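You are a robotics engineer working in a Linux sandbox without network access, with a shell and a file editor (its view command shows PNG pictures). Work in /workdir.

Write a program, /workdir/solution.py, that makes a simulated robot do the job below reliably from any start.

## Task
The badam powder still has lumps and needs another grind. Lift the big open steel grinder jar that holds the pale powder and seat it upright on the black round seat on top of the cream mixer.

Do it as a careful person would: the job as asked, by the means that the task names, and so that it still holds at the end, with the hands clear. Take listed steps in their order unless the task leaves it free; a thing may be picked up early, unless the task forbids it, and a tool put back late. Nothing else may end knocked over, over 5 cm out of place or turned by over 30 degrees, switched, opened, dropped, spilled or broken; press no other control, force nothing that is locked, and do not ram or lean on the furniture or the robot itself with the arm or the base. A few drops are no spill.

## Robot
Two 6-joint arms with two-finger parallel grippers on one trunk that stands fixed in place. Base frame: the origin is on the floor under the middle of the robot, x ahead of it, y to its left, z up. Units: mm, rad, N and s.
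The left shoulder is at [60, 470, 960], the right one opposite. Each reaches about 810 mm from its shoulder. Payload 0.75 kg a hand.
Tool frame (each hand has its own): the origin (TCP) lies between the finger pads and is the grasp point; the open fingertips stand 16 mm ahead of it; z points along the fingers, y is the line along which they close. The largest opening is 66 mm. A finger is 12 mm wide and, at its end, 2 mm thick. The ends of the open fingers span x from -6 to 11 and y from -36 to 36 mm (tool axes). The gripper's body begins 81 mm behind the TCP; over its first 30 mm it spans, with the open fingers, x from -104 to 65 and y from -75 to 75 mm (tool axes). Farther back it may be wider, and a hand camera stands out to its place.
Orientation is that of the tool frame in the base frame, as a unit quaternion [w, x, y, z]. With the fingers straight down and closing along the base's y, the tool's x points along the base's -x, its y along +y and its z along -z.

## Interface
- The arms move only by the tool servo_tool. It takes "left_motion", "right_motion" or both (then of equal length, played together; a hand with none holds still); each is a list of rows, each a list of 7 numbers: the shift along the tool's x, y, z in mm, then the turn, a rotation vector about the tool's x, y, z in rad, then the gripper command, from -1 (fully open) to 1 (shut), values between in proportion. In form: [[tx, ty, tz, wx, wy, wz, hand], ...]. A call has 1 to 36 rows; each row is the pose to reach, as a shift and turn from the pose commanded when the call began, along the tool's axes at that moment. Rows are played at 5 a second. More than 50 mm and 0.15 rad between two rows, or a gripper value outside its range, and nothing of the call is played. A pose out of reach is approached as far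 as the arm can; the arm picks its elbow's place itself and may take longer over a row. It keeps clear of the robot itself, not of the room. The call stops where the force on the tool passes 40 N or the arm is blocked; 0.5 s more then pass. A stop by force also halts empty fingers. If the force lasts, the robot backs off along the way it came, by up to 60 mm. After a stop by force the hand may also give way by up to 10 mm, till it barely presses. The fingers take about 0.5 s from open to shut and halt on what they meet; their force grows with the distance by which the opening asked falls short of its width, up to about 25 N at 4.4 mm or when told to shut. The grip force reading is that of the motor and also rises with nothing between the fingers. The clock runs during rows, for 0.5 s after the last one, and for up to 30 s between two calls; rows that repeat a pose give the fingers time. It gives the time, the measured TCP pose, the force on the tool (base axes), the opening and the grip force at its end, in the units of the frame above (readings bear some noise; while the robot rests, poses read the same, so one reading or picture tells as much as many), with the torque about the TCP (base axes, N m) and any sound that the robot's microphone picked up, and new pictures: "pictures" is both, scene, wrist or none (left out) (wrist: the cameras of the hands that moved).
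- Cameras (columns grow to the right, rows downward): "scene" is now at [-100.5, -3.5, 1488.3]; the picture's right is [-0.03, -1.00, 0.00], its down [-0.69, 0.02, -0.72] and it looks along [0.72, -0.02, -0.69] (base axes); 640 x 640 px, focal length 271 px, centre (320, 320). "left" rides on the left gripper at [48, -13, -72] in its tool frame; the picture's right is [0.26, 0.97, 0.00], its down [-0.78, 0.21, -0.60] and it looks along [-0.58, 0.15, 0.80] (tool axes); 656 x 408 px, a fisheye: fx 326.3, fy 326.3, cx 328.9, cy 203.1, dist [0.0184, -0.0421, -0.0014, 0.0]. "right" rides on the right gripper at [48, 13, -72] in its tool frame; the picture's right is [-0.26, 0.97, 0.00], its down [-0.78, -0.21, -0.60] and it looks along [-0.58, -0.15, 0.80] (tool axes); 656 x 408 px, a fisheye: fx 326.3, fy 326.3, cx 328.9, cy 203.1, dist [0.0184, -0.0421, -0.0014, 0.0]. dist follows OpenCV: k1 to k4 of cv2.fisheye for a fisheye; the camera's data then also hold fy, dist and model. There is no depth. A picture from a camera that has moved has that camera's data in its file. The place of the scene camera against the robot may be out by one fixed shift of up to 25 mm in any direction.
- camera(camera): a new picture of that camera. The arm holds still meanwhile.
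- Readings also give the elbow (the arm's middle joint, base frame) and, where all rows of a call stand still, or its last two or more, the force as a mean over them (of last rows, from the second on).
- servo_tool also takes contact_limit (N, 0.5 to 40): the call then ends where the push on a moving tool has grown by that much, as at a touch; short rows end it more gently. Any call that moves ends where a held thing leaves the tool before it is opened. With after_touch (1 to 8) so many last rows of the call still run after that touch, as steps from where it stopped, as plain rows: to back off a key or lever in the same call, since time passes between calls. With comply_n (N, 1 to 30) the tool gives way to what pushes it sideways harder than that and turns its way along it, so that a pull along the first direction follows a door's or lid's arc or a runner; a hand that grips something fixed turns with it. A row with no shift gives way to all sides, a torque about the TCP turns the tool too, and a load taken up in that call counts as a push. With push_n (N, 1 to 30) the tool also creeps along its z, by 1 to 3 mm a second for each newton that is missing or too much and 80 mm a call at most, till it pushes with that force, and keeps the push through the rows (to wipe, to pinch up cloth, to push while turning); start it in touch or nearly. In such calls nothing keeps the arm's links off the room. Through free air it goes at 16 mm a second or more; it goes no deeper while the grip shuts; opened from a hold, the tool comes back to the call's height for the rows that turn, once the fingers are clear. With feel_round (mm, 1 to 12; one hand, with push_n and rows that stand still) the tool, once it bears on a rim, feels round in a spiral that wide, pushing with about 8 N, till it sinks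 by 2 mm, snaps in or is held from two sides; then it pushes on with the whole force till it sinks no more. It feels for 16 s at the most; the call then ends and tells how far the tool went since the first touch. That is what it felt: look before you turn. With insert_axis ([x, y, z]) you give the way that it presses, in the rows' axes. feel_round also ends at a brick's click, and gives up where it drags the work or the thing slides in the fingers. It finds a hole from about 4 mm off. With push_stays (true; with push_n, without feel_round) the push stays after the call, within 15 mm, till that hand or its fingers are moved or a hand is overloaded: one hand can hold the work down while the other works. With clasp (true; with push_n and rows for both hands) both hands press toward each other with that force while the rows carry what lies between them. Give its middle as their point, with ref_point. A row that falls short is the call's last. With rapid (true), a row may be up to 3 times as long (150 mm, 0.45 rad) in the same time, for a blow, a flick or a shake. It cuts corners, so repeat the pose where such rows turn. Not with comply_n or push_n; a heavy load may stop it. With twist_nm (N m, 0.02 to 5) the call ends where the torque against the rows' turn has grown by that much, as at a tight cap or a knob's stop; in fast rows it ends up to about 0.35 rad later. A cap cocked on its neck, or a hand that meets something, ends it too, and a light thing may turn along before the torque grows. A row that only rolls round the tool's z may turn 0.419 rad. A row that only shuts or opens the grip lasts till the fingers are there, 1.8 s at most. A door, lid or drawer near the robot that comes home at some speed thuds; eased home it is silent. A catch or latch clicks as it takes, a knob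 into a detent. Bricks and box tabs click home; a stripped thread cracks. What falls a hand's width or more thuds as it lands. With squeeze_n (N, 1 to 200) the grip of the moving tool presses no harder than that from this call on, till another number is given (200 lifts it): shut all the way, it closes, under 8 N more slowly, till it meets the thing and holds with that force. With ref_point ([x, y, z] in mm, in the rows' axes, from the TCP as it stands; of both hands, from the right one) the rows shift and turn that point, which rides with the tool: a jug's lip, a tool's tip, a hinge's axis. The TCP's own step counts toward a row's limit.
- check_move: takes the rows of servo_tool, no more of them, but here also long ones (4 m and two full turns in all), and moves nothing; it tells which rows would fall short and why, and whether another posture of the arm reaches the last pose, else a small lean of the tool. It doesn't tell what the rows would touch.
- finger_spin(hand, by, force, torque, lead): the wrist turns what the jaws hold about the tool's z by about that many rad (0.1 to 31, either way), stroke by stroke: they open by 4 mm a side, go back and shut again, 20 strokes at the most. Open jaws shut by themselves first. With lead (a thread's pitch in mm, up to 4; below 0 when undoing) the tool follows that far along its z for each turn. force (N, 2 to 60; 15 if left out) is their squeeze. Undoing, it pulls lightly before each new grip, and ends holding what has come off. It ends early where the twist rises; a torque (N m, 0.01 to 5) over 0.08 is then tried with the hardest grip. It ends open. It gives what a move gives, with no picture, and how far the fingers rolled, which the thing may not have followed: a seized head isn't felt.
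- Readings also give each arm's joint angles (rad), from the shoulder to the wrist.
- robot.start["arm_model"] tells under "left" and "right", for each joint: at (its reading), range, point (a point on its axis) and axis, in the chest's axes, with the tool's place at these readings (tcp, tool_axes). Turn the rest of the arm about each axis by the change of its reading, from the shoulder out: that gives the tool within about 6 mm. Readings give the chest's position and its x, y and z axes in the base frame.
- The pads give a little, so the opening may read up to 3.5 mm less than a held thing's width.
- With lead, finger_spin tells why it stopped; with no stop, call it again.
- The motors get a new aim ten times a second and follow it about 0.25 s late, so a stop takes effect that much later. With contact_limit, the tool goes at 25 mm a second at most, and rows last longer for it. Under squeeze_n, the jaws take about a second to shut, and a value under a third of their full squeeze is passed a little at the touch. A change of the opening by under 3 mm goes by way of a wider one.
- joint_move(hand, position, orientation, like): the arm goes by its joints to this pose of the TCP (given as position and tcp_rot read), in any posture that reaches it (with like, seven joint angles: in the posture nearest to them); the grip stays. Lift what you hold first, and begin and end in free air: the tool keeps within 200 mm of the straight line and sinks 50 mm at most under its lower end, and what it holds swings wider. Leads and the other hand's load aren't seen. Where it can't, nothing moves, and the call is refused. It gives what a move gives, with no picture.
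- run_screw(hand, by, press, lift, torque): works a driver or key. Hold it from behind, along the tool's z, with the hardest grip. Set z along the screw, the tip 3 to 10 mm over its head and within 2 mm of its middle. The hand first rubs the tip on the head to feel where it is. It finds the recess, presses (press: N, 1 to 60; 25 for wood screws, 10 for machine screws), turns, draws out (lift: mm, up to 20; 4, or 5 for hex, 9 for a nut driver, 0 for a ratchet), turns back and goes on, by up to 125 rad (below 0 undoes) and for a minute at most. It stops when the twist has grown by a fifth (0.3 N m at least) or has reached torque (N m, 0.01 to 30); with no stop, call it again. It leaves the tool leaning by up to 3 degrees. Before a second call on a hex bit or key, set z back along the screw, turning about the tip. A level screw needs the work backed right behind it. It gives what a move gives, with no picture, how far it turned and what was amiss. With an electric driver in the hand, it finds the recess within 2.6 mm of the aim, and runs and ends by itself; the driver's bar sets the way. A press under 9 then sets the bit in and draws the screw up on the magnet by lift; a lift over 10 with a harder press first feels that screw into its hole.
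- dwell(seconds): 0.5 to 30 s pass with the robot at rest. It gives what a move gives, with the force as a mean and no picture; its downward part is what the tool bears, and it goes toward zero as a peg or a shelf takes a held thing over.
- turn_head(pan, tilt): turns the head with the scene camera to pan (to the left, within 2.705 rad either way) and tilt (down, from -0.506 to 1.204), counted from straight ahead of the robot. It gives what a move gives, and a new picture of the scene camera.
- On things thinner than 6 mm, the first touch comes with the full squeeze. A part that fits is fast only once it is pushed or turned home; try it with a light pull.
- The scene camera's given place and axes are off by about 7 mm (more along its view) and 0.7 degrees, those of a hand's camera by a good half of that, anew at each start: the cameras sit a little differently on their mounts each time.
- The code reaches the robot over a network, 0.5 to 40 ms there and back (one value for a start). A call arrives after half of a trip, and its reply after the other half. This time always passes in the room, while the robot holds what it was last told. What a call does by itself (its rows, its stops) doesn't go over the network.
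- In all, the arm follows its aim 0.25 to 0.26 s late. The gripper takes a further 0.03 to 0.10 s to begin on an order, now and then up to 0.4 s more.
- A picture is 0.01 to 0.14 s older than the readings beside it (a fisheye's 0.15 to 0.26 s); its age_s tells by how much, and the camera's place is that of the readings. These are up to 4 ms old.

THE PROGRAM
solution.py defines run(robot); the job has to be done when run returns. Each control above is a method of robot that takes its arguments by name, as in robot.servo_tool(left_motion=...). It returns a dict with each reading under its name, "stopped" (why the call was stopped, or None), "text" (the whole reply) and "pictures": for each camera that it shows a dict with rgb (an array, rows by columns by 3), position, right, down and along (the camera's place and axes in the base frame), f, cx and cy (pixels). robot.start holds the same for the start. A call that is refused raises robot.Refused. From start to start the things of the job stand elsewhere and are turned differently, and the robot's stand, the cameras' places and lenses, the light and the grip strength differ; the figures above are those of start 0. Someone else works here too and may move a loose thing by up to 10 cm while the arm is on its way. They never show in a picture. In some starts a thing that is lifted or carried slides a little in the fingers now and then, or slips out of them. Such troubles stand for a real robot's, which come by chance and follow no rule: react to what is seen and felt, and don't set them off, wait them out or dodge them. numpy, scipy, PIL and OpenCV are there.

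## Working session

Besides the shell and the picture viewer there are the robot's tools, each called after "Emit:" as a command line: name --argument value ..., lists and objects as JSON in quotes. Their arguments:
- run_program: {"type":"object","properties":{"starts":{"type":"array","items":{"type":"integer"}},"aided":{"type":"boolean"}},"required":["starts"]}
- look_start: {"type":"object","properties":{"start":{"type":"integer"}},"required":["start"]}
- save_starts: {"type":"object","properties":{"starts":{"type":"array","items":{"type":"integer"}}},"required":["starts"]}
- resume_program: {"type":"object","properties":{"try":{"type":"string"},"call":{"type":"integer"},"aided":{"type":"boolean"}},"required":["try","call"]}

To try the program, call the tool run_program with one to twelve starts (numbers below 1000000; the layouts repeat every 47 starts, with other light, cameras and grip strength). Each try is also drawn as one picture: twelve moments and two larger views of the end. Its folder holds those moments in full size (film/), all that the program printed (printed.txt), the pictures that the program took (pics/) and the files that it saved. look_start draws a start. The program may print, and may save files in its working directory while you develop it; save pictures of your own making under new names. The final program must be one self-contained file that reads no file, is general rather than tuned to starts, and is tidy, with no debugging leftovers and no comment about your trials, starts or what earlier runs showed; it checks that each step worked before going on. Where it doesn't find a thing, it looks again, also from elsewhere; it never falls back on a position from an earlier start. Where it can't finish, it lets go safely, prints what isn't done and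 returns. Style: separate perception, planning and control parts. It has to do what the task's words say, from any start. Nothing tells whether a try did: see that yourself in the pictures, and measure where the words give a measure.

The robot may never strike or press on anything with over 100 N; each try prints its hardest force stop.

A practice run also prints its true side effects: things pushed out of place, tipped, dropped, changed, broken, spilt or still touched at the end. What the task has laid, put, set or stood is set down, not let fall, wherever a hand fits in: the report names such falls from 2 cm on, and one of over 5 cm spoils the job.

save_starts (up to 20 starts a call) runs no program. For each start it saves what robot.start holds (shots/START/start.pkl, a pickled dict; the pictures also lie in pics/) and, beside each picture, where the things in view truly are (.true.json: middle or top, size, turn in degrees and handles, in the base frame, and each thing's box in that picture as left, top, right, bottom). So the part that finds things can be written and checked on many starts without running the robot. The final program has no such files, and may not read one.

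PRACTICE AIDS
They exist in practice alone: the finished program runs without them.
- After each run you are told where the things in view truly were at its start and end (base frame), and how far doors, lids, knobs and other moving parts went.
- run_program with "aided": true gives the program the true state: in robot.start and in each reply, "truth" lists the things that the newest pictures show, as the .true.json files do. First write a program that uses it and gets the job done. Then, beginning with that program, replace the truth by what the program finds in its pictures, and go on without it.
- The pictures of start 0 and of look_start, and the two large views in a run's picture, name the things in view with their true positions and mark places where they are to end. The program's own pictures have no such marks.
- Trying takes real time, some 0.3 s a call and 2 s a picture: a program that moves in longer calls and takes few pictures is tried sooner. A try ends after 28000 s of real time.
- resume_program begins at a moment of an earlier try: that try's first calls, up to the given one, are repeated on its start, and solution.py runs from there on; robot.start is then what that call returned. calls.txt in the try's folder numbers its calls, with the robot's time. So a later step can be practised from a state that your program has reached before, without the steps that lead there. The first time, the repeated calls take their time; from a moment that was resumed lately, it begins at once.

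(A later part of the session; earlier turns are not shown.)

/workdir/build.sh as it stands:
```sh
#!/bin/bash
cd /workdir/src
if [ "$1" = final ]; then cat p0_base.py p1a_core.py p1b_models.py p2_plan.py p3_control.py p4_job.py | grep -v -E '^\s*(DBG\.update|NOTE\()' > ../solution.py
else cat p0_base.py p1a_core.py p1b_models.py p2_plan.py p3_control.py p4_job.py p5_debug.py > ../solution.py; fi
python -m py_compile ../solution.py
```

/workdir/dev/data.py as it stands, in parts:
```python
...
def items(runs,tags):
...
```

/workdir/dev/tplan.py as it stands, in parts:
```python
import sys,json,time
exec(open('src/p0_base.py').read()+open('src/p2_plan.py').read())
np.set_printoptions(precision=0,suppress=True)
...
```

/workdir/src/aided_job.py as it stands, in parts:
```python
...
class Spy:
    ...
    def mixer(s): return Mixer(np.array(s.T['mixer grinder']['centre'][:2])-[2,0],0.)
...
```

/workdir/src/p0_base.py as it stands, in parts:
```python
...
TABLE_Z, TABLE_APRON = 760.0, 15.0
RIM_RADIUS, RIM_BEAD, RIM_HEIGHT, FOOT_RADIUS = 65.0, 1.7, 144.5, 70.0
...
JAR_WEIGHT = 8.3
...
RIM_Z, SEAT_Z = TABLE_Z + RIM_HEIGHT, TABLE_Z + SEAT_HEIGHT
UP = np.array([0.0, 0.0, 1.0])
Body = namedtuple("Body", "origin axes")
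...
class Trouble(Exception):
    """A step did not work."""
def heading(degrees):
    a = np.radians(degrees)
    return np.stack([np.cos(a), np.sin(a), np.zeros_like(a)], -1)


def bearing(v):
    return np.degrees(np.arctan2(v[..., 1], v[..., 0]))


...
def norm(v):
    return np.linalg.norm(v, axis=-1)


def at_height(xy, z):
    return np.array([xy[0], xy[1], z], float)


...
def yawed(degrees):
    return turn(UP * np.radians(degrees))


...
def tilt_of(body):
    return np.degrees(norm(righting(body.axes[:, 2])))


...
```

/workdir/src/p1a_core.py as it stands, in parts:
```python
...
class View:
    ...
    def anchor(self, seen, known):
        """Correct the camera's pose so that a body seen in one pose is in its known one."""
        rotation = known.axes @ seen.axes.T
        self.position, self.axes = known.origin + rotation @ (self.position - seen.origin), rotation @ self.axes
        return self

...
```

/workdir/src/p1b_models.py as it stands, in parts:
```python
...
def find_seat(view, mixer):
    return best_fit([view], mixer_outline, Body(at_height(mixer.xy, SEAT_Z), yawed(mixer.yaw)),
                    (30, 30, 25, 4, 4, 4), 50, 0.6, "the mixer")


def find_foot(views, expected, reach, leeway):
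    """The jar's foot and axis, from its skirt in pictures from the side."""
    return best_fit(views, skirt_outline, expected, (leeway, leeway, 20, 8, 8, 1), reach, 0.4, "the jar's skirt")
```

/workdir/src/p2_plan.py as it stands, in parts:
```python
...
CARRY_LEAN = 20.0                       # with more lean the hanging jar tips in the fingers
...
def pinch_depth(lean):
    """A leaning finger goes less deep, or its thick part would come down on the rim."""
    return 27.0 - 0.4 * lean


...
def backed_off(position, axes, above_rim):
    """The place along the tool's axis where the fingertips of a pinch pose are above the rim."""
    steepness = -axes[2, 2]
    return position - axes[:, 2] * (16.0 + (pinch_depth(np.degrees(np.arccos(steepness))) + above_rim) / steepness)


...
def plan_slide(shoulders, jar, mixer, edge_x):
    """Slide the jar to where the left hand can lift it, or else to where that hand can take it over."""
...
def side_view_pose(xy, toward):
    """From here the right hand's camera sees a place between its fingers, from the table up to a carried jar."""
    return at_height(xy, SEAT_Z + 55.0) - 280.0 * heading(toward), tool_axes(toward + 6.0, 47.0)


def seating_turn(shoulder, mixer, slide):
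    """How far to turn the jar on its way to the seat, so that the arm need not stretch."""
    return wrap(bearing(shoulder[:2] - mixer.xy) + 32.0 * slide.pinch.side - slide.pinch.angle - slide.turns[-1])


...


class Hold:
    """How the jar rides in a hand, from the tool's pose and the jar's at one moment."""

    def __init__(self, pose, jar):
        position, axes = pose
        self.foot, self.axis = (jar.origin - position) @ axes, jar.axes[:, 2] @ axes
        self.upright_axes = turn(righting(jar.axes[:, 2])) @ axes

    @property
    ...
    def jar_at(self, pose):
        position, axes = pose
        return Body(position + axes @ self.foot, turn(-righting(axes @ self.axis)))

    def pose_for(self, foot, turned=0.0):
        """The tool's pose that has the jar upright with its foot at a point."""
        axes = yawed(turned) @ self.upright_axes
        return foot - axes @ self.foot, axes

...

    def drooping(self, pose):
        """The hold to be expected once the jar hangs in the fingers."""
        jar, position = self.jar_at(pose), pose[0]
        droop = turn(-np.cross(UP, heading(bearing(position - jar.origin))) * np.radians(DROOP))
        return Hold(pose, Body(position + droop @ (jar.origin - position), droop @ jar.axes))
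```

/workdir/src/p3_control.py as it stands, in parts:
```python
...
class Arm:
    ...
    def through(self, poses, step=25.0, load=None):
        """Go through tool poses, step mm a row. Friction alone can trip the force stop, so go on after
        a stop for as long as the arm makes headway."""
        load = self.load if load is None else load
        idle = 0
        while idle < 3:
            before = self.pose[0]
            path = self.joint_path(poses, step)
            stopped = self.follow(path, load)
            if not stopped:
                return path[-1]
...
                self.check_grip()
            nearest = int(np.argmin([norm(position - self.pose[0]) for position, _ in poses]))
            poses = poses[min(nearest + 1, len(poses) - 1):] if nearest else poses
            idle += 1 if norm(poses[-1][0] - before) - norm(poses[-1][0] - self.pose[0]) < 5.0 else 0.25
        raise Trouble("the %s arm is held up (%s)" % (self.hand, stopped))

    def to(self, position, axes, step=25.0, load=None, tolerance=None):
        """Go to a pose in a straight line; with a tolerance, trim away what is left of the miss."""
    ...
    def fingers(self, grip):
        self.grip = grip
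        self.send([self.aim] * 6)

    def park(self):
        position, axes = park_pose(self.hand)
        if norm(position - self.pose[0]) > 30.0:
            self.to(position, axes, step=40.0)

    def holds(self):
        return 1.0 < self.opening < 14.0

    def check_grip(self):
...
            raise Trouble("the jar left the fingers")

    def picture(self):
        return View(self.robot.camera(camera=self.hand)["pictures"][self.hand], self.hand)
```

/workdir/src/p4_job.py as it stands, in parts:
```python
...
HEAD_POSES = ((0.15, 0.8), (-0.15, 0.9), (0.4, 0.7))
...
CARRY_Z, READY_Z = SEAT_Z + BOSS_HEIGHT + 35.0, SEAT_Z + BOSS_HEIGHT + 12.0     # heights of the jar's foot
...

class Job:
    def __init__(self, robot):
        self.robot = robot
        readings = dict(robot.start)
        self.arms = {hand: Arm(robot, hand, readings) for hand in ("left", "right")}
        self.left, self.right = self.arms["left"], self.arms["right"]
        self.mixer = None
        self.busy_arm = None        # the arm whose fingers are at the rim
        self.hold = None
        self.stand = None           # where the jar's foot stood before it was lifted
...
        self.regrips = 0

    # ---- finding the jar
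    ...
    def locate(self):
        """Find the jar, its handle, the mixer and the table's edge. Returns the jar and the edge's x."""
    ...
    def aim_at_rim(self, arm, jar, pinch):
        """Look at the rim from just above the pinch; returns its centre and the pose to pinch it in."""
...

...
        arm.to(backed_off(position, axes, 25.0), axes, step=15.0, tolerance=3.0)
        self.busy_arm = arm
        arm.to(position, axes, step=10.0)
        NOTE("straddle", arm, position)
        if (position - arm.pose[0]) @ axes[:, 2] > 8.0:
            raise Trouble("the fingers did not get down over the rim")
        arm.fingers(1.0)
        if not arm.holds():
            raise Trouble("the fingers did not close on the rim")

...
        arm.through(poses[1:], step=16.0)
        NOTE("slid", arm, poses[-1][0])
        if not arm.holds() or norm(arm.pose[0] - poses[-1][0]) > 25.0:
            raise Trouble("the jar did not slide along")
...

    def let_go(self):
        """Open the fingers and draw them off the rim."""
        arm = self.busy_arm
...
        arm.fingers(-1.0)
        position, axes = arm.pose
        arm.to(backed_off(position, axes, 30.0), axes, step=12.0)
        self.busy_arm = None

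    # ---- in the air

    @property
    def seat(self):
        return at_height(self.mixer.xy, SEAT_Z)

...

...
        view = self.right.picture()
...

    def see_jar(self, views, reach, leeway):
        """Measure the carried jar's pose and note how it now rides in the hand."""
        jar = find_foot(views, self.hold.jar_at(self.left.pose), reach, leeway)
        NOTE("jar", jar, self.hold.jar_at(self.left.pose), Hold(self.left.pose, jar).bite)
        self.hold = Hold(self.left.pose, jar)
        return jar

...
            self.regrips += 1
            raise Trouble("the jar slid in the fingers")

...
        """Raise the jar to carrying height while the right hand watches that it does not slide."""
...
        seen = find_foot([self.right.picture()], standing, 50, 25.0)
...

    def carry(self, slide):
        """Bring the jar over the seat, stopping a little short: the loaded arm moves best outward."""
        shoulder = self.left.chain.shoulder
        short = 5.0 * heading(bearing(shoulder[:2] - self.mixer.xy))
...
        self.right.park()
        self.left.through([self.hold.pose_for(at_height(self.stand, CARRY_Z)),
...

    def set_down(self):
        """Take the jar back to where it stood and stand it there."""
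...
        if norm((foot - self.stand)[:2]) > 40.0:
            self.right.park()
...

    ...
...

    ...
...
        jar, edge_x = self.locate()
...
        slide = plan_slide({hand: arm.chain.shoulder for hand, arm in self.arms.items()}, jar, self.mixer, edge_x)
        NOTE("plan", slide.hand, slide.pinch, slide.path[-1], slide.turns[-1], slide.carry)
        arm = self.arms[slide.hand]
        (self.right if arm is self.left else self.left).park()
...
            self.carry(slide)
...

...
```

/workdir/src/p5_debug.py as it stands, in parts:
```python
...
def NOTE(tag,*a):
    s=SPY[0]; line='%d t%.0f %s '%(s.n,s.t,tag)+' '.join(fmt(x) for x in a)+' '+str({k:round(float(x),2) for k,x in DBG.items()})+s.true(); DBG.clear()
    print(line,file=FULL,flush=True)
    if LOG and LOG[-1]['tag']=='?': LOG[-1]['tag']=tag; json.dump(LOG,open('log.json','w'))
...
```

View /workdir/v/a.png

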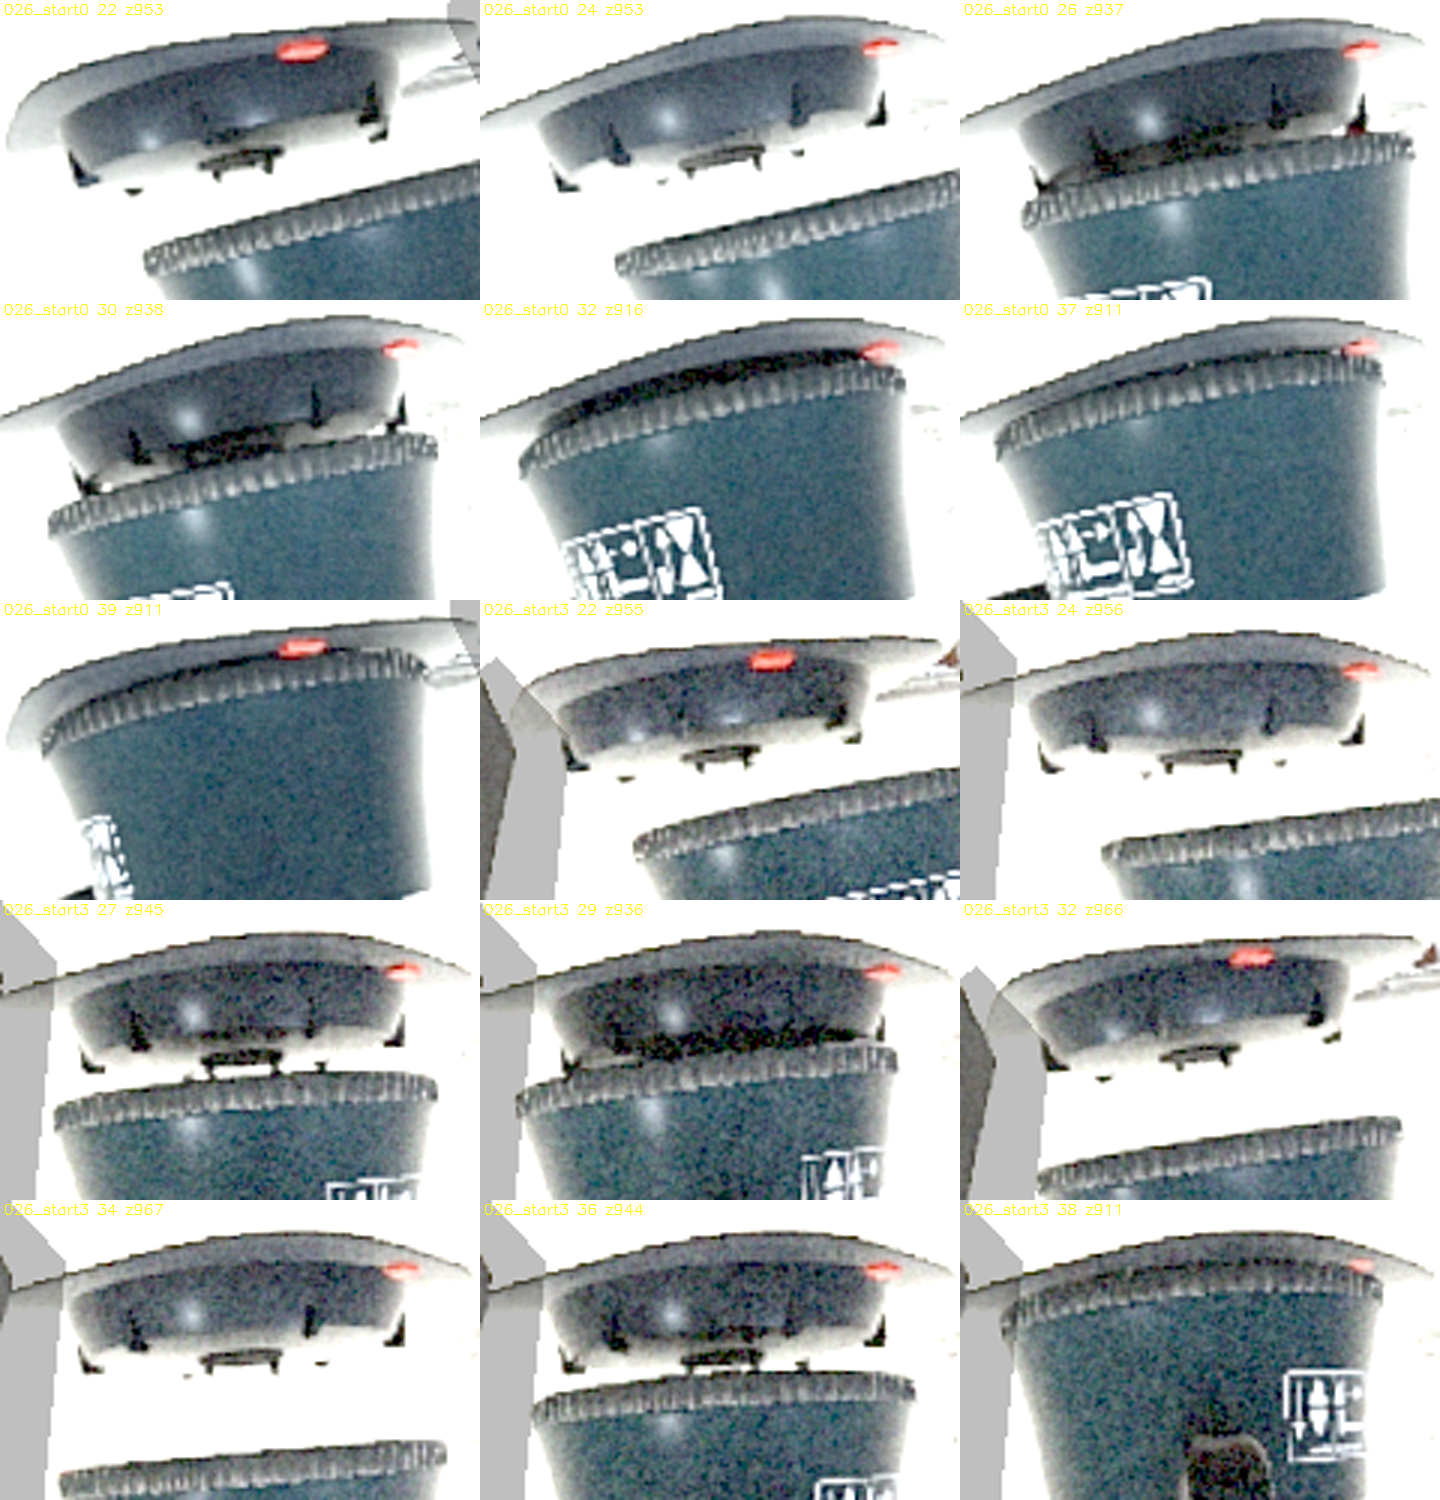

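```bash
cd /workdir; cp src/p4_job.py src/p4_job.v1; python - <<'E'
s=open('src/p4_job.py').read()
head=s[:s.index("    def let_go(self):")]
head=head.replace("""        self.regrips = 0
""","""        self.hold_at_seat = None    # the last hold over the mixer, for as long as the jar may be there
        self.regrips = 0
""")
head=head.replace("SEAT_VIEWS = (22.0, 58.0)               # headings of the right hand's looks at the seat\n",
"LIFT_VIEW, SEAT_VIEWS, SPARE_VIEWS = 68.0, (22.0, 58.0), (70.0, 38.0)           # headings of the right hand's looks\n")
head=head.replace("MAX_ROUNDS = 14","MAX_ROUNDS = 16")
old=head[head.index("    def pinch(self, arm, jar, pinch):"):head.index("    def slide(self, arm, foot, slide):")]
head=head.replace(old,'''    def pinch(self, arm, position, axes):
        """Put one finger inside the rim and one outside, and shut them."""
        arm.to(backed_off(position, axes, 25.0), axes, step=15.0, tolerance=3.0)
        self.busy_arm = arm
        arm.to(position, axes, step=10.0)
        NOTE("straddle", arm, position)
        if (position - arm.pose[0]) @ axes[:, 2] > 8.0:
            raise Trouble("the fingers did not get down over the rim")
        arm.fingers(1.0)
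        if not arm.holds():
            raise Trouble("the fingers did not close on the rim")

''')
old=head[head.index("    def slide(self, arm, foot, slide):"):]
head=head.replace(old,'''    def slide(self, arm, jar, slide):
        """Pinch the rim and slide the jar along the planned way; returns where its foot ends."""
        centre, pose = self.aim_at_rim(arm, jar, slide.pinch)
        self.pinch(arm, *pose)
        foot = centre - RIM_HEIGHT * UP
        hold = Hold(pose, Body(foot, np.eye(3)))
        path = slide.path + np.outer(np.linspace(1.0, 0.5, len(slide.path)), foot[:2] - slide.path[0])
        poses = [hold.pose_for(at_height(xy, foot[2]), turned) for xy, turned in zip(path, slide.turns)]
        arm.through(poses[1:], step=16.0)
        NOTE("slid", arm, poses[-1][0])
        if not arm.holds() or norm(arm.pose[0] - poses[-1][0]) > 25.0:
            raise Trouble("the jar did not slide along")
        return at_height(hold.jar_at(arm.pose).origin, TABLE_Z)

''')
tail='''    def let_go(self):
        """Open the fingers and draw them off the rim."""
        arm = self.busy_arm
        arm.load, self.stand = 0.0, None
        arm.fingers(-1.0)
        position, axes = arm.pose
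        arm.to(backed_off(position, axes, 30.0), axes, step=12.0)
        self.busy_arm = None

    # ---- in the air

    @property
    def seat(self):
        return at_height(self.mixer.xy, SEAT_Z)

    def bring_foot_to(self, foot, step, load=JAR_WEIGHT, tolerance=None):
        self.left.to(*self.hold.pose_for(foot), step=step, load=load, tolerance=tolerance)
        self.left.check_grip()

    def side_view(self):
        """A picture of the right hand, set right by the mixer in it."""
        view = self.right.picture()
        return view.anchor(find_seat(view, self.mixer), Body(self.seat, yawed(self.mixer.yaw)))

    def see_jar(self, views, reach, leeway):
        """Measure the carried jar's pose and note how it now rides in the hand."""
        jar = find_foot(views, self.hold.jar_at(self.left.pose), reach, leeway)
        NOTE("jar", jar, self.hold.jar_at(self.left.pose), Hold(self.left.pose, jar).bite)
        self.hold = Hold(self.left.pose, jar)
        return jar

    def check_bite(self, least):
        if self.hold.bite < least:
            self.regrips += 1
            raise Trouble("the jar slid in the fingers")

    def lift(self, foot):
        """Raise the jar to carrying height while the right hand watches that it does not slide."""
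        standing = Body(foot, np.eye(3))
        self.right.to(*side_view_pose(foot, LIFT_VIEW), step=40.0)
        seen = find_foot([self.right.picture()], standing, 50, 25.0)
        hold = Hold(self.left.pose, standing)
        NOTE("standing", seen, standing, hold.bite)
        least_bite = hold.bite - min(9.0 + 2.0 * self.regrips, 17.0)
        self.stand, self.hold = foot, hold.drooping(self.left.pose)
        self.bring_foot_to(foot + 25.0 * UP, 13.0)
        self.see_jar([self.right.picture().anchor(seen, standing)], 50, 10.0)
        self.check_bite(least_bite)
        self.bring_foot_to(at_height(foot, CARRY_Z), 13.0, tolerance=6.0)
        self.see_jar([self.side_view()], 50, 15.0)
        self.check_bite(least_bite)

    def carry(self, slide):
        """Bring the jar over the seat, stopping a little short: the loaded arm moves best outward."""
        shoulder = self.left.chain.shoulder
        short = 5.0 * heading(bearing(shoulder[:2] - self.mixer.xy))
        turned = seating_turn(shoulder, self.mixer, slide)
        self.right.park()
        self.left.through([self.hold.pose_for(at_height(self.stand, CARRY_Z)),
                           self.hold.pose_for(at_height(self.mixer.xy, CARRY_Z) + short, turned)], step=14.0)
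        self.left.check_grip()

    def set_down(self):
        """Take the jar back to where it stood and stand it there."""
        foot = self.hold.jar_at(self.left.pose).origin
        if norm((foot - self.stand)[:2]) > 40.0:
            self.right.park()
            self.left.through([self.hold.pose_for(at_height(xy, CARRY_Z)) for xy in (foot, self.stand)],
                              step=10.0, load=JAR_WEIGHT)
        self.bring_foot_to(self.stand + 10.0 * UP, 13.0)
        self.bring_foot_to(self.stand - 8.0 * UP, 5.0)
        self.bring_foot_to(self.stand - 5.0 * UP, 5.0, load=0.0)

    # ---- at the mixer

    def seat_views(self, headings):
        views = []
        for toward in headings:
            position, axes = side_view_pose(self.mixer.xy, toward)
            if norm(position - self.right.pose[0]) > 20.0:
                self.right.to(position, axes, step=40.0)
            views.append(self.side_view())
        return views

    def see_jar_over_seat(self, headings, reach, leeway):
        try:
            jar = self.see_jar(self.seat_views(headings), reach, leeway)
        except Trouble:
            jar = self.see_jar(self.seat_views(SPARE_VIEWS), 60, 25.0)
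        self.hold_at_seat = self.hold
        return jar

    def line_up(self):
        """Bring the jar's foot upright over the middle of the seat."""
        self.see_jar_over_seat(SEAT_VIEWS, 40, 20.0)
        for attempt in range(7):
            self.bring_foot_to(at_height(self.seat, READY_Z), 5.0, tolerance=3.0)
            jar = self.see_jar_over_seat(SEAT_VIEWS[-1:], 30, 5.0)
            if norm((jar.origin - self.seat)[:2]) < 3.0 + 0.6 * attempt and tilt_of(jar) < 4.0:
                return
        raise Trouble("the jar does not come to rest over the seat")

    def lower(self):
        """Lower the jar over the seat's boss; returns whether it went all the way down."""
        self.bring_foot_to(self.seat - 4.0 * UP, 4.0)
        if self.see_jar_over_seat(SEAT_VIEWS[-1:], 30, 5.0).origin[2] > SEAT_Z + 12.0:
            return False
        self.bring_foot_to(self.seat - 2.0 * UP, 4.0, load=0.0)
        return True

    def put_on_seat(self):
        for _ in range(5):
            self.line_up()
            if self.lower():
                return self.let_go()
            self.bring_foot_to(at_height(self.seat, READY_Z + 12.0), 8.0)
        raise Trouble("the jar does not go down on the seat")

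    def jar_on_mixer(self):
        """The pose of the jar if it stands on the mixer, else None."""
        for headings in (SEAT_VIEWS[::-1], SPARE_VIEWS):
            try:
                return find_foot(self.seat_views(headings), Body(self.seat + 5.0 * UP, np.eye(3)), 40, 15.0)
            except Trouble:
                pass
        return None

    def take_again(self, jar):
        """Pinch a jar that stands askew on the mixer and lift it off."""
        position, axes = self.hold_at_seat.pinch_of(jar)
        self.left.to(backed_off(position, axes, 40.0), axes, step=25.0)
        self.pinch(self.left, position, axes)
        self.stand, self.hold = self.last_stand, Hold(self.left.pose, jar)
        self.bring_foot_to(at_height(jar.origin, READY_Z + 12.0), 8.0)

    # ---- all in all

    def fetch(self):
        """Slide the jar nearer and, if the left hand can lift it there, bring it over the seat.
        Returns whether it is over the seat."""
        jar, edge_x = self.locate()
        slide = plan_slide({hand: arm.chain.shoulder for hand, arm in self.arms.items()}, jar, self.mixer, edge_x)
        NOTE("plan", slide.hand, slide.pinch, slide.path[-1], slide.turns[-1], slide.carry)
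        arm = self.arms[slide.hand]
        (self.right if arm is self.left else self.left).park()
        foot = self.slide(arm, jar, slide)
        if slide.carry:
            self.lift(foot)
            self.carry(slide)
        return slide.carry

    def release(self):
        """Stand the jar down if it is in the air, and let go of it."""
        if self.aloft and self.left.holds():
            self.set_down()
        if self.busy_arm:
            self.let_go()

    def one_round(self):
        """Go on from wherever the jar is; returns True once it is seen seated with the hands clear."""
        self.release()
        self.left.park()
        jar = self.jar_on_mixer() if self.hold_at_seat else None
        NOTE("final", jar, self.mixer)
        if jar and is_seated(jar, self.seat):
            self.right.park()
            return True
        if jar:
            self.take_again(jar)
        elif not self.fetch():
            return False
        self.put_on_seat()
        return False

    def run(self):
        """Returns None when the jar is seated, else what kept it from that."""
        hindrance = "the jar does not stay on the seat"
        for _ in range(MAX_ROUNDS):
            try:
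                if self.one_round():
                    return None
            except (Trouble, self.robot.Refused) as trouble:
                hindrance = trouble
                print("Starting over: %s." % trouble)
        for step in (self.release, self.left.park, self.right.park):
            try:
                step()
            except (Trouble, self.robot.Refused) as trouble:
                return "%s, and then %s" % (hindrance, trouble)
        return hindrance


def run(robot):
    hindrance = Job(robot).run()
    if hindrance:
        print("Not done: the jar is not seated on the mixer, since %s." % hindrance)
    else:
        print("The jar is seated on the mixer.")
'''
s=head+tail
s=s.replace("""        self.stand = None           # where the jar's foot stood before it was lifted
""","""        self.stand = None           # where the jar's foot stood before it was lifted
        self.aloft = False
""")
s=s.replace("arm.load, self.stand = 0.0, None","arm.load, self.aloft = 0.0, False")
s=s.replace("self.stand, self.hold = foot, hold.drooping(self.left.pose)","self.stand, self.hold, self.aloft = foot, hold.drooping(self.left.pose), True")
s=s.replace("self.stand, self.hold = self.last_stand, Hold(self.left.pose, jar)","self.hold, self.aloft = Hold(self.left.pose, jar), True")
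s=s.replace("""        jar, edge_x = self.locate()
        slide""","""        jar, edge_x = self.locate()
        self.hold_at_seat = None
        slide""")
s=s.replace("""turned)], step=14.0)
        self.left.check_grip()""","""turned)], step=14.0)
        self.hold_at_seat = self.hold = Hold(self.left.pose, self.hold.jar_at(self.left.pose))
        self.left.check_grip()""")
s=s.replace("""        foot = self.hold.jar_at(self.left.pose).origin
        if norm((foot - self.stand)""","""        jar = self.hold.jar_at(self.left.pose)
        foot, self.hold = jar.origin, Hold(self.left.pose, jar)
        if norm((foot - self.stand)""")
open('src/p4_job.py','w').write(s)

s=open('src/p3_control.py').read()
s=s.replace('''            if self.grip > 0.0 and not self.holds():
                raise Trouble("the jar left the fingers")
''','''            if self.grip > 0.0:
                self.check_grip()
''')
s=s.replace('''    def picture(self):''','''    def check_grip(self):
        if not self.holds():
            raise Trouble("the jar left the fingers")

    def picture(self):''')
s=s.rstrip('\n')+'\n'
open('src/p3_control.py','w').write(s)

s=open('src/p2_plan.py').read()
s=s.replace('''    def drooping(self, pose):''','''    def pinch_of(self, jar):
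        """The tool's pose for taking a jar at the same place of its rim again, at the full depth."""
        rim = jar.origin + RIM_HEIGHT * jar.axes[:, 2]
        position, axes = self.pose_for(rim - RIM_HEIGHT * UP)
        return at_height(position, rim[2] - pinch_depth(CARRY_LEAN)), axes

    def drooping(self, pose):''')
s=s.replace('''class Hold:''','''def is_seated(jar, seat):
    return norm((jar.origin - seat)[:2]) < 8.0 and jar.origin[2] < seat[2] + 4.0 and tilt_of(jar) < 3.0


class Hold:''')
open('src/p2_plan.py','w').write(s)
E
./build.sh; grep -n "pinch(" src/p4_job.py
```

```text
88:    def pinch(self, arm, position, axes):
103:        self.pinch(arm, *pose)
247:        self.pinch(self.left, position, axes)
```

```bash
cd /workdir; python - <<'E'
s=open('src/p4_job.py').read()
old=s[s.index("        turned = seating_turn("):s.index("    def set_down(self):")]
s=s.replace(old,'''        goal = self.hold.pose_for(at_height(self.mixer.xy, CARRY_Z) + short, seating_turn(shoulder, self.mixer, slide))
        self.right.park()
        self.hold_at_seat = Hold(goal, self.hold.jar_at(goal))
        self.left.through([self.hold.pose_for(at_height(self.stand, CARRY_Z)), goal], step=14.0)
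        self.left.check_grip()

''')
open('src/p4_job.py','w').write(s)
E
cat >> src/p5_debug.py <<'E'
PERCH=1
if PERCH:
    _put=Job.put_on_seat
    def _perch(self):
        Job.put_on_seat=_put
        self.line_up(); off=np.array([3.,13.,0])
        self.bring_foot_to(at_height(self.seat+off,READY_Z),5.,tolerance=3.); self.bring_foot_to(self.seat+off+14*UP,4.); self.bring_foot_to(self.seat+off+16*UP,4.,load=0.); self.let_go()
    Job.put_on_seat=_perch
E
./build.sh; cat > dev/show.sh <<'E'
#!/bin/bash
for d in "$@"; do echo "== $d"; grep -v '^    ' $d/full.txt | sed -e "s/'//g" -e 's/  */ /g' | cut -c1-200; grep -E '^    .*[a-z]{4,} ' $d/full.txt | grep -v -E 'tilt [0-9]+ $' | cut -c1-220; done
E
chmod +x dev/show.sh
```

```text
(no output)
```

Emit:
run_program --starts '[4,5]' --aided true

```text
start 4: the program ran to its end; ended at 548 s after 280 calls; force stops 3, the hardest at 40 N; side effects: none; picture: runs/027_start4/film.png
truly, at the start (base frame, mm): big grinder jar middle [460.0, -20.0, 833.0], turned -174.0 degrees; mixer jar seat top [580.0, 220.0, 910.0], turned 90.0 degrees; mixer seat pin middle [512.0, 220.0, 910.0], slid to -0.0 (shut 0.0, open 3.0); mixer motor coupler middle [580.0, 220.0, 932.0], turned to -0.0 degrees (shut 0.0, open 360.0); mixer grinder middle [582.0, 220.0, 847.0], turned 90.0 degrees; flour sieve middle [415.0, -285.0, 784.0], turned 90.0 degrees
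truly, at the end (base frame, mm): big grinder jar middle [381.0, 95.0, 833.0], turned -138.0 degrees; mixer jar seat top [580.0, 220.0, 910.0], turned 90.0 degrees; steel milk jug middle [416.0, -441.0, 828.0], turned -120.0 degrees; flour sieve middle [415.0, -285.0, 784.0], turned 90.0 degrees; mixer motor coupler middle [580.0, 220.0, 932.0], turned to 0.0 degrees (shut 0.0, open 360.0); spice pot lid middle [405.0, -610.0, 844.0], turned 90.0 degrees; mixer grinder plug middle [550.0, 608.0, 930.0], turned 0.0 degrees; mixer grinder cord middle [501.0, 468.0, 784.0]; spice pot middle [405.0, -610.0, 804.0], turned 90.0 degrees; mixer grinder middle [582.0, 220.0, 847.0], turned 90.0 degrees; storage jar lid middle [410.0, -720.0, 879.0], turned 95.0 degrees
truly, parts that move: mixer seat pin slides from 0 (shut) to 3 (open) mm: -0 at the start, -0 to -0 on the way, -0 at the end; mixer motor coupler turns from 0 (shut) to 360 (open) degrees: -0 at the start, -0 to -0 on the way, 0 at the end; big grinder jar lid pin slides from 0 (shut) to 3 (open) mm: -0 at the start, -0 to -0 on the way, -0 at the end; socket switch turns from -9 (shut) to 9 (open) degrees: 9 at the start, 9 to 9 on the way, 9 at the end; dial turns from 0 (shut) to 355 (open) degrees: 0 at the start, 0 to 0 on the way, 0 at the end
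Starting over: the left arm is held up (stopped in row 6 (left hand): the force on the tool passed its limit at 40 N (the readings are from after the stop); the commanded pose is now the measured one).
solution.py:383: RuntimeWarning: divide by zero encountered in divide
  black = np.clip(1.3 - 1.3 * look(view.redness, points) / wood, 0.0, 1.0) * (look(view.grey, points) < 0.62)
Starting over: the mixer is not in sight.
Starting over: the mixer is not in sight.
Starting over: the mixer is not in sight.
Starting over: the mixer is not in sight.
Starting over: the mixer is not in sight.
Starting over: the mixer is not in sight.
Starting over: the mixer is not in sight.
Starting over: the mixer is not in sight.
Starting over: the mixer is not in sight.
Starting over: the mixer is not in sight.
Starting over: the mixer is not in sight.
Starting over: the mixer is not in sight.
Starting over: the mixer is not in sight.
Starting over: the mixer is not in sight.
Starting over: the mixer is not in sight.
Not done: the jar is not seated on the mixer, since the mixer is not in sight.

start 5: the program ran to its end; ended at 123 s after 56 calls; force stops 0; side effects: none; picture: runs/027_start5/film.png
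truly, at the start (base frame, mm): big grinder jar middle [512.0, 3.0, 833.0], turned -91.0 degrees; mixer jar seat top [530.0, 270.0, 910.0], turned 90.0 degrees; mixer seat pin middle [462.0, 270.0, 910.0], slid to -0.0 (shut 0.0, open 3.0); mixer motor coupler middle [530.0, 270.0, 932.0], turned to -0.0 degrees (shut 0.0, open 360.0); mixer grinder middle [532.0, 270.0, 847.0], turned 90.0 degrees; spice pot lid middle [355.0, -560.0, 844.0], turned 90.0 degrees; storage jar lid middle [360.0, -670.0, 879.0], turned 95.0 degrees; steel milk jug middle [366.0, -391.0, 828.0], turned -120.0 degrees; spice pot middle [355.0, -560.0, 804.0], turned 90.0 degrees; mixer speed dial middle [638.0, 256.0, 832.0], turned to 0.0 degrees (shut 0.0, open 120.0); storage jar middle [360.0, -670.0, 821.0], turned 95.0 degrees; mixer grinder cord middle [451.0, 518.0, 784.0]; mixer grinder plug middle [500.0, 658.0, 930.0], turned 0.0 degrees; storage jar lid middle [365.0, -800.0, 879.0], turned 105.0 degrees; cardamom bowl middle [475.0, -565.0, 774.0], turned 90.0 degrees
truly, at the end (base frame, mm): big grinder jar middle [538.0, 243.0, 983.0], turned -72.0 degrees; steel milk jug middle [366.0, -391.0, 828.0], turned -120.0 degrees; spice pot lid middle [355.0, -560.0, 844.0], turned 90.0 degrees; flour sieve middle [365.0, -235.0, 784.0], turned 90.0 degrees; mixer grinder middle [532.0, 270.0, 847.0], turned 90.0 degrees; spice pot middle [355.0, -560.0, 804.0], turned 90.0 degrees; storage jar lid middle [360.0, -670.0, 879.0], turned 95.0 degrees; mixer grinder cord middle [451.0, 518.0, 784.0]; mixer grinder plug middle [500.0, 658.0, 930.0], turned 0.0 degrees; cardamom bowl middle [475.0, -565.0, 774.0], turned 90.0 degrees; storage jar middle [360.0, -670.0, 821.0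], turned 95.0 degrees
truly, parts that move: mixer seat pin slides from 0 (shut) to 3 (open) mm: -0 at the start, -0 to -0 on the way, -0 at the end; mixer motor coupler turns from 0 (shut) to 360 (open) degrees: -0 at the start, -0 to -0 on the way, -0 at the end; mixer speed dial turns from 0 (shut) to 120 (open) degrees: 0 at the start, 0 to 0 on the way, 0 at the end; dial turns from 0 (shut) to 355 (open) degrees: 0 at the start, 0 to 0 on the way, 0 at the end; socket switch turns from -9 (shut) to 9 (open) degrees: 9 at the start, 9 to 9 on the way, 9 at the end
The jar is seated on the mixer.
```

```bash
cd /workdir; head -90 runs/027_start4/full.txt | sed -e "s/'//g" -e 's/  */ /g' | cut -c1-190; dev/show.sh runs/027_start5 | tail -18
```

```text
 1 l t2 [ 291.1 350. 1108.7] F [ 3. -2. 4.] w 66.0 | T [486.4 -17.2 760. ] yaw -174 tilt 0 
1 t2 final None None {} | T [486.4 -17.2 760. ] yaw -174 tilt 0
 2 r t6 [ 290.3 -347.7 1108.2] F [3. 3. 5.] w 66.0 | T [486.4 -17.2 760. ] yaw -174 tilt 0 
 4 l t10 [ 378.7 112.1 1064.5] F [-5. 6. -5.] w 66.0 | T [486.4 -17.2 760. ] yaw -174 tilt 0 
5 t10 rim left@[ 378.7 111.5 1064.7] w66.0 [487.6 -24. 905.1] rot[1.3 1.2 0. ] {mscore: 0.33, mmet: 0.98, score: 0.5, met: 1.0} | T [486.4 -17.2 760. ] yaw -174 tilt 0
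6 t11 located ([487.6 -24. ] -176.0) ([578.6 212.7] 0.5) 249.0 {hbest: 0.26, hrival: -0.02, mscore: 0.31, mmet: 0.82, score: 0.51, met: 0.93} | T [486.4 -17.2 760. ] yaw -174 tilt 0
6 t11 plan left (90.9 -1 20.0) [389.6 107.7] 0.0 True {} | T [486.4 -17.2 760. ] yaw -174 tilt 0
 7 l t15 [465.8 42.7 965.9] F [-9. 11. -5.] w 66.0 | T [486.4 -17.2 760. ] yaw -174 tilt 0 
8 t15 rim left@[465.5 42.4 965.2] w66.0 [490.1 -19.1 901.7] rot[2.3 0.8 0. ] {met: 0.91} | T [486.4 -17.2 760. ] yaw -174 tilt 0
 9 l t17 [467.2 49.6 934.9] F [ 12. -15. 2.] w 66.0 | T [486.4 -17.2 760. ] yaw -174 tilt 0 
 10 l t19 [466.8 50.6 942.3] F [-8. 9. -5.] w 66.0 | T [486.4 -17.2 760. ] yaw -174 tilt 0 
 11 l t21 [488.6 43.4 886.3] F [ 1. -2. -2.] w 66.0 | T [486.4 -17.2 760. ] yaw -174 tilt 0 
11 t21 straddle left@[489.1 43.5 886.6] w66.0 [489.1 43.9 882.7] {} | T [486.4 -17.2 760. ] yaw -174 tilt 0
 12 l t23 [487.6 41.8 886.7] F [ 3. -6. 0.] w 4.1 | T [491. -12.9 760. ] yaw -169 tilt 0 
 13 l t30 [392. 171.3 887.1] F [ 5. -5. 2.] w 3.9 | T [398.8 116. 760. ] yaw -167 tilt 0 
13 t30 slid left@[391.9 171.2 887.3] w3.9 [389.9 173.1 882.7] {} | T [398.8 116. 760. ] yaw -167 tilt 0
 14 r t33 [ 289.7 -151.1 963.4] F [ 4. 4. -1.] w 66.0 | T [398.8 117. 760. ] yaw -167 tilt 0 
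15 t33 standing Body([402.4 115.1 750.1] tilt [ 3.7 -1.6]) Body([394.4 106.6 760. ] tilt [0. 0.]) 17.2 {met: 0.8} | T [398.8 117. 760. ] yaw -167 tilt 0
 16 l t36 [393.4 171.3 913.3] F [ 2. -3. -10.] w 4.2 | T [400. 111.1 788. ] yaw -169 tilt 6 
17 t36 jar Body([400.1 94.1 791.8] tilt [2.9 4.5]) Body([395.4 107.4 785.5] tilt [-0.4 0.4]) 19.3 {met: 0.64} | T [400. 111.1 788. ] yaw -169 tilt 6
 18 l t40 [ 396.7 178.9 1092.6] F [ 2. -2. -10.] w 4.2 | T [398.1 123.6 965. ] yaw -170 tilt 0 
19 t40 jar Body([398.9 119.4 966.6] tilt [ 0.1 -0.2]) Body([394. 109.7 967. ] tilt [-0.6 0.3]) 18.1 {met: 0.92} | T [398.1 123.6 965. ] yaw -170 tilt 0
 20 r t45 [ 289.9 -348.7 1106.3] F [-2. 0. -6.] w 66.0 | T [399.1 123.6 966. ] yaw -170 tilt 0 
 21 l t49 [ 541.9 267.5 1096. ] F [-10. 5. -18.] w 4.2 | T [573. 220.4 967. ] yaw -139 tilt 1 
 22 r t53 [319.9 110.2 962.7] F [-1. -4. -3.] w 66.0 | T [574. 220.4 968. ] yaw -139 tilt 1 
 24 r t56 [431.6 -21.2 961.8] F [6. 5. 1.] w 66.0 | T [574. 220.4 969. ] yaw -139 tilt 1 
25 t56 jar Body([574.8 216.2 970. ] tilt [-0.9 1.1]) Body([574.4 218.3 970.8] tilt [-0.5 0.1]) 17.1 {met: 0.88} | T [574. 220.4 969. ] yaw -139 tilt 1
 26 l t60 [ 548.1 268.4 1073.3] F [-12. 5. -18.] w 4.2 | T [578. 220.4 944. ] yaw -139 tilt 1 
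27 t60 jar Body([577. 215. 944.3] tilt [-0.3 -0.7]) Body([578.3 215.5 945.9] tilt [-0.5 0.1]) 15.7 {met: 0.85} | T [578. 220.4 944. ] yaw -139 tilt 1
 28 l t63 [ 554. 281.2 1067.2] F [14. -7. -6.] w 4.2 | T [583.3 233. 938. ] yaw -140 tilt 1 
 29 l t64 [ 553.8 281.4 1066.7] F [ 13. -5. -10.] w 4.2 | T [583.3 233. 937. ] yaw -140 tilt 1 
 30 l t66 [ 553.3 282.4 1064.7] F [-0. 1. -4.] w 4.2 | T [582.3 234. 935. ] yaw -140 tilt 1 stopped in row 3 (left hand): the force on the tool passed its limit at 40 N (the readings are fro
 31 l t67 [ 552.1 281.5 1063.6] F [-3. 2. -2.] w 4.2 | T [581.3 233. 935. ] yaw -140 tilt 1 stopped in row 6 (left hand): the force on the tool passed its limit at 40 N (the readings are fro
 32 l t69 [ 548.1 284.8 1063.7] F [-1. 2. -1.] w 4.1 | T [578. 236.4 934. ] yaw -139 tilt 1 stopped in row 6 (left hand): the force on the tool passed its limit at 40 N (the readings are fro
32 t69 TROUBLE the left arm is held up (stopped in row 6 (left hand): the force on the tool passed its limit at 40 N (the readings are from after the stop); the commanded pose is now the mea
 33 r t73 [ 291.8 -348.5 1106.8] F [ 0. 1. -1.] w 66.0 | T [579.7 236.7 933. ] yaw -138 tilt 2 
 34 l t79 [ 358.9 164.1 1104.1] F [ 1. -2. -10.] w 4.2 | T [394.7 117.7 979. ] yaw -138 tilt 3 
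 35 l t84 [362. 159.5 906.9] F [ 2. -4. -9.] w 4.2 | T [400. 111.4 782. ] yaw -139 tilt 3 
 36 l t86 [362.7 160.3 888.8] F [ -1. 2. -10.] w 4.2 | T [400. 112.4 763. ] yaw -139 tilt 3 
 37 l t88 [361.2 161.2 887.9] F [-2. 4. -6.] w 4.2 | T [398.7 113.7 763. ] yaw -138 tilt 3 
 38 l t91 [362. 160.9 888.6] F [-1. -0. -4.] w 66.0 | T [400.7 112.7 760. ] yaw -138 tilt 0 
 39 l t93 [334. 164.9 957.7] F [ 1. -1. -0.] w 66.0 | T [400.7 112.7 760. ] yaw -138 tilt 0 
 40 l t96 [ 283.6 351.9 1110.5] F [ 0. 1. -1.] w 66.0 | T [400.7 112.7 760. ] yaw -138 tilt 0 
 41 r t100 [431.4 -23.4 958. ] F [-2. -2. -2.] w 66.0 | T [400.7 112.7 760. ] yaw -138 tilt 0 
 43 r t103 [319.3 111.1 958.3] F [ 2. 14. 0.] w 66.0 | T [400.7 112.7 760. ] yaw -138 tilt 0 
44 t103 TROUBLE the jars skirt is not seen where it should be {met: 0.26} | T [400.7 112.7 760. ] yaw -138 tilt 0
 45 r t107 [483.4 -47.6 958.5] F [-5. -4. -3.] w 66.0 | T [400.7 112.7 760. ] yaw -138 tilt 0 
 47 r t110 [358.2 42.1 952.9] F [-2. -6. -6.] w 66.0 | T [400.7 112.7 760. ] yaw -138 tilt 0 
48 t110 TROUBLE the jars skirt is not seen where it should be {met: 0.25} | T [400.7 112.7 760. ] yaw -138 tilt 0
48 t110 final None ([579.8 215.1] 0.5) {} | T [400.7 112.7 760. ] yaw -138 tilt 0
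 49 r t115 [ 293.7 -348.6 1106.6] F [-0. -0. -2.] w 66.0 | T [400.7 112.7 760. ] yaw -138 tilt 0 
 51 l t119 [ 313.2 206.9 1068. ] F [ 3. -4. 2.] w 66.0 | T [400.7 112.7 760. ] yaw -138 tilt 0 
52 t119 rim left@[ 313.6 207. 1068.5] w66.0 [402.5 106.3 904.3] rot[1.5 1.2 0. ] {mscore: 0.21, mmet: 0.84, score: 0.45, met: 1.0} | T [400.7 112.7 760. ] yaw -138 tilt 0
53 t120 TROUBLE the mixer is not in sight {hbest: 0.34, hrival: 0.02, mscore: 0.13, mmet: 0.62} | T [400.7 112.7 760. ] yaw -138 tilt 0
54 t122 TROUBLE the mixer is not in sight {mscore: 0.14, mmet: 0.73} | T [400.7 112.7 760. ] yaw -138 tilt 0
55 t123 TROUBLE the mixer is not in sight {mscore: 0.18, mmet: 0.06} | T [400.7 112.7 760. ] yaw -138 tilt 0
 56 l t126 [ 282.6 352.5 1111. ] F [-0. -1. -3.] w 66.0 | T [400.7 112.7 760. ] yaw -138 tilt 0 
 57 r t129 [430.1 -22.8 957.8] F [-1. 0. -2.] w 66.0 | T [400.7 112.7 760. ] yaw -138 tilt 0 
 59 r t132 [318.4 109.2 959.9] F [ 0. 1. -1.] w 66.0 | T [400.7 112.7 760. ] yaw -138 tilt 0 
60 t132 TROUBLE the jars skirt is not seen where it should be {met: 0.26} | T [400.7 112.7 760. ] yaw -138 tilt 0
 61 r t137 [482.8 -48.4 959.7] F [-5. -4. -1.] w 66.0 | T [400.7 112.7 760. ] yaw -138 tilt 0 
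 63 r t140 [358.6 42.5 957.3] F [ 0. -1. -1.] w 66.0 | T [400.7 112.7 760. ] yaw -138 tilt 0 
64 t140 TROUBLE the jars skirt is not seen where it should be {met: 0.26} | T [400.7 112.7 760. ] yaw -138 tilt 0
64 t140 final None ([579.8 215.1] 0.5) {} | T [400.7 112.7 760. ] yaw -138 tilt 0
 65 r t144 [ 293. -347.6 1106.8] F [-4. -2. -7.] w 66.0 | T [400.7 112.7 760. ] yaw -138 tilt 0 
 67 l t148 [ 311.4 206.5 1070. ] F [ 6. -4. 4.] w 66.0 | T [400.7 112.7 760. ] yaw -138 tilt 0 
68 t148 rim left@[ 310.9 206.4 1069.9] w66.0 [402.5 106.6 904.1] rot[1.6 1.2 0. ] {mscore: 0.21, mmet: 0.83, score: 0.45, met: 0.98} | T [400.7 112.7 760. ] yaw -138 tilt 0
69 t150 TROUBLE the mixer is not in sight {hbest: 0.34, hrival: -0.03, mscore: 0.12, mmet: 0.6} | T [400.7 112.7 760. ] yaw -138 tilt 0
70 t151 TROUBLE the mixer is not in sight {mscore: 0.13, mmet: 0.73} | T [400.7 112.7 760. ] yaw -138 tilt 0
71 t153 TROUBLE the mixer is not in sight {mscore: 0.18, mmet: 0.07} | T [400.7 112.7 760. ] yaw -138 tilt 0
 72 l t156 [ 281.5 351.9 1111.1] F [-5. 1. -6.] w 66.0 | T [400.7 112.7 760. ] yaw -138 tilt 0 
 73 r t159 [430.9 -23.7 957.7] F [-4. -4. -2.] w 66.0 | T [400.7 112.7 760. ] yaw -138 tilt 0 
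 75 r t162 [319. 109.6 959.6] F [-1. -4. -2.] w 66.0 | T [400.7 112.7 760. ] yaw -138 tilt 0 
76 t162 TROUBLE the jars skirt is not seen where it should be {met: 0.25} | T [400.7 112.7 760. ] yaw -138 tilt 0
 77 r t166 [483.4 -48.5 960.4] F [-10. -6. -4.] w 66.0 | T [400.7 112.7 760. ] yaw -138 tilt 0 
 79 r t169 [357.8 43.2 955.4] F [-3. -5. -4.] w 66.0 | T [400.7 112.7 760. ] yaw -138 tilt 0 
80 t169 TROUBLE the jars skirt is not seen where it should be {met: 0.28} | T [400.7 112.7 760. ] yaw -138 tilt 0
80 t169 final None ([579.8 215.1] 0.5) {} | T [400.7 112.7 760. ] yaw -138 tilt 0
 81 r t174 [ 292.7 -348.2 1106.4] F [-4. -2. -8.] w 66.0 | T [400.7 112.7 760. ] yaw -138 tilt 0 
 83 l t178 [ 310. 207.2 1070.1] F [-6. 4. -7.] w 66.0 | T [400.7 112.7 760. ] yaw -138 tilt 0 
84 t178 rim left@[ 309.9 207.2 1070.1] w66.0 [402.2 106.2 904.3] rot[1.6 1.2 0. ] {mscore: 0.22, mmet: 0.82, score: 0.44, met: 1.01} | T [400.7 112.7 760. ] yaw -138 tilt 0
85 t180 TROUBLE the mixer is not in sight {hbest: 0.29, hrival: -0.1, mscore: 0.12, mmet: 0.65} | T [400.7 112.7 760. ] yaw -138 tilt 0
86 t181 TROUBLE the mixer is not in sight {mscore: 0.15, mmet: 0.71} | T [400.7 112.7 760. ] yaw -138 tilt 0
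87 t183 TROUBLE the mixer is not in sight {mscore: 0.18, mmet: 0.04} | T [400.7 112.7 760. ] yaw -138 tilt 0
 88 l t185 [ 281.8 351.3 1110.9] F [ 1. -2. -1.] w 66.0 | T [400.7 112.7 760. ] yaw -138 tilt 0 
 89 r t189 [429.3 -22.3 957.7] F [-1. -0. -2.] w 66.0 | T [400.7 112.7 760. ] yaw -138 tilt 0 
 91 r t192 [320.4 109.5 959.9] F [1. 4. 0.] w 66.0 | T [400.7 112.7 760. ] yaw -138 tilt 0 
92 t192 TROUBLE the jars skirt is not seen where it should be {met: 0.27} | T [400.7 112.7 760. ] yaw -138 tilt 0
 93 r t196 [484.1 -48.2 958.4] F [-1. -1. -2.] w 66.0 | T [400.7 112.7 760. ] yaw -138 tilt 0 
 95 r t199 [359.6 42.8 955.9] F [ 2. 4. -1.] w 66.0 | T [400.7 112.7 760. ] yaw -138 tilt 0 
5 t9 rim left@[ 403.5 137.5 1061.8] w65.9 [517.6 40. 903.4] rot[-0.8 -1.7 0. ] {mscore: 0.35, mmet: 0.97, score: 0.51, met: 0.99} | T [512.5 29.5 760. ] yaw -91 tilt 0
6 t10 located ([517.6 40. ] -89.0) ([532.2 280.1] -0.4) 246.0 {hbest: 0.6, hrival: -0.0, mscore: 0.37, mmet: 0.92, score: 0.52, met: 0.97} | T [512.5 29.5 760. ] yaw -91 tilt 0
6 t10 plan left (176.8 1 20.0) [366.2 145.1] 0.0 True {} | T [512.5 29.5 760. ] yaw -91 tilt 0
8 t14 rim left@[451.1 66.1 963.2] w65.9 [512.8 34. 900.7] rot[-1.2 -2.1 0. ] {met: 0.78} | T [512.5 29.5 760. ] yaw -91 tilt 0
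10 t20 straddle left@[450. 37. 882.4] w65.9 [449.9 37.6 881.7] {} | T [512.5 29.5 760. ] yaw -91 tilt 0
12 t28 slid left@[300.3 142.4 883.3] w2.9 [300.9 145.6 881.7] {} | T [357.8 131.4 760. ] yaw -96 tilt 0
14 t31 standing Body([358.3 133.7 751.2] tilt [2.7 0.4]) Body([363.9 137.2 760. ] tilt [0. 0.]) 21.8 {met: 0.75} | T [357.8 131.4 760. ] yaw -96 tilt 0
16 t34 jar Body([371.8 139.1 789.9] tilt [0.5 4.1]) Body([362.6 138.6 783.4] tilt [ 0. -0.4]) 22.9 {met: 0.51} | T [360.5 134.5 790. ] yaw -91 tilt 4
18 t38 jar Body([354. 144.2 963.3] tilt [-0.2 -0.9]) Body([361.6 139.5 962.9] tilt [-0.5 -1. ]) 23.0 {met: 0.87} | T [356.5 134.5 963. ] yaw -91 tilt 1
24 t55 jar Body([528. 282.4 963. ] tilt [-0.6 -0.6]) Body([523.9 280.3 963.7] tilt [-0.3 -0.6]) 22.1 {met: 0.91} | T [529. 274.8 962. ] yaw -77 tilt 1
26 t58 jar Body([530. 278.6 945.7] tilt [ 0. -0.5]) Body([529.9 278.4 945.8] tilt [-0.1 -0.3]) 22.3 {met: 0.87} | T [530. 270.8 946. ] yaw -77 tilt 0
35 t76 final Body([531.5 294.2 923.6] tilt [12.2 -0.3]) ([529.8 277.1] -0.4) {met: 0.68} | T [531.8 303.2 927. ] yaw -72 tilt 12
38 t86 straddle left@[ 474.4 308. 1045.1] w65.9 [ 473.8 306.7 1045.8] {} | T [531.8 303.2 927. ] yaw -72 tilt 12
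43 t94 jar Body([529.4 293.9 951.4] tilt [ 1.4 -1. ]) Body([529.3 294.4 952.6] tilt [-0.2 -0.8]) 22.1 {met: 0.86} | T [530.4 287.1 952. ] yaw -71 tilt 1
46 t99 jar Body([528.2 275.9 946.2] tilt [-0.2 -0. ]) Body([529.6 276.6 946.5] tilt [0.3 0.1]) 21.8 {met: 0.87} | T [528.8 268.2 946. ] yaw -72 tilt 0
48 t104 jar Body([529.6 273.7 910.4] tilt [-0.2 -0. ]) Body([530.7 274.8 910.9] tilt [0.1 0.3]) 21.6 {met: 0.85} | T [530.8 267.2 911. ] yaw -72 tilt 0
55 t117 final Body([529.3 274.1 910.1] tilt [-0.1 0. ]) ([529.8 277.1] -0.4) {met: 0.89} | T [529.8 268.2 910. ] yaw -72 tilt 0
56 t123 end {} | T [529.8 268.2 910. ] yaw -72 tilt 0
```

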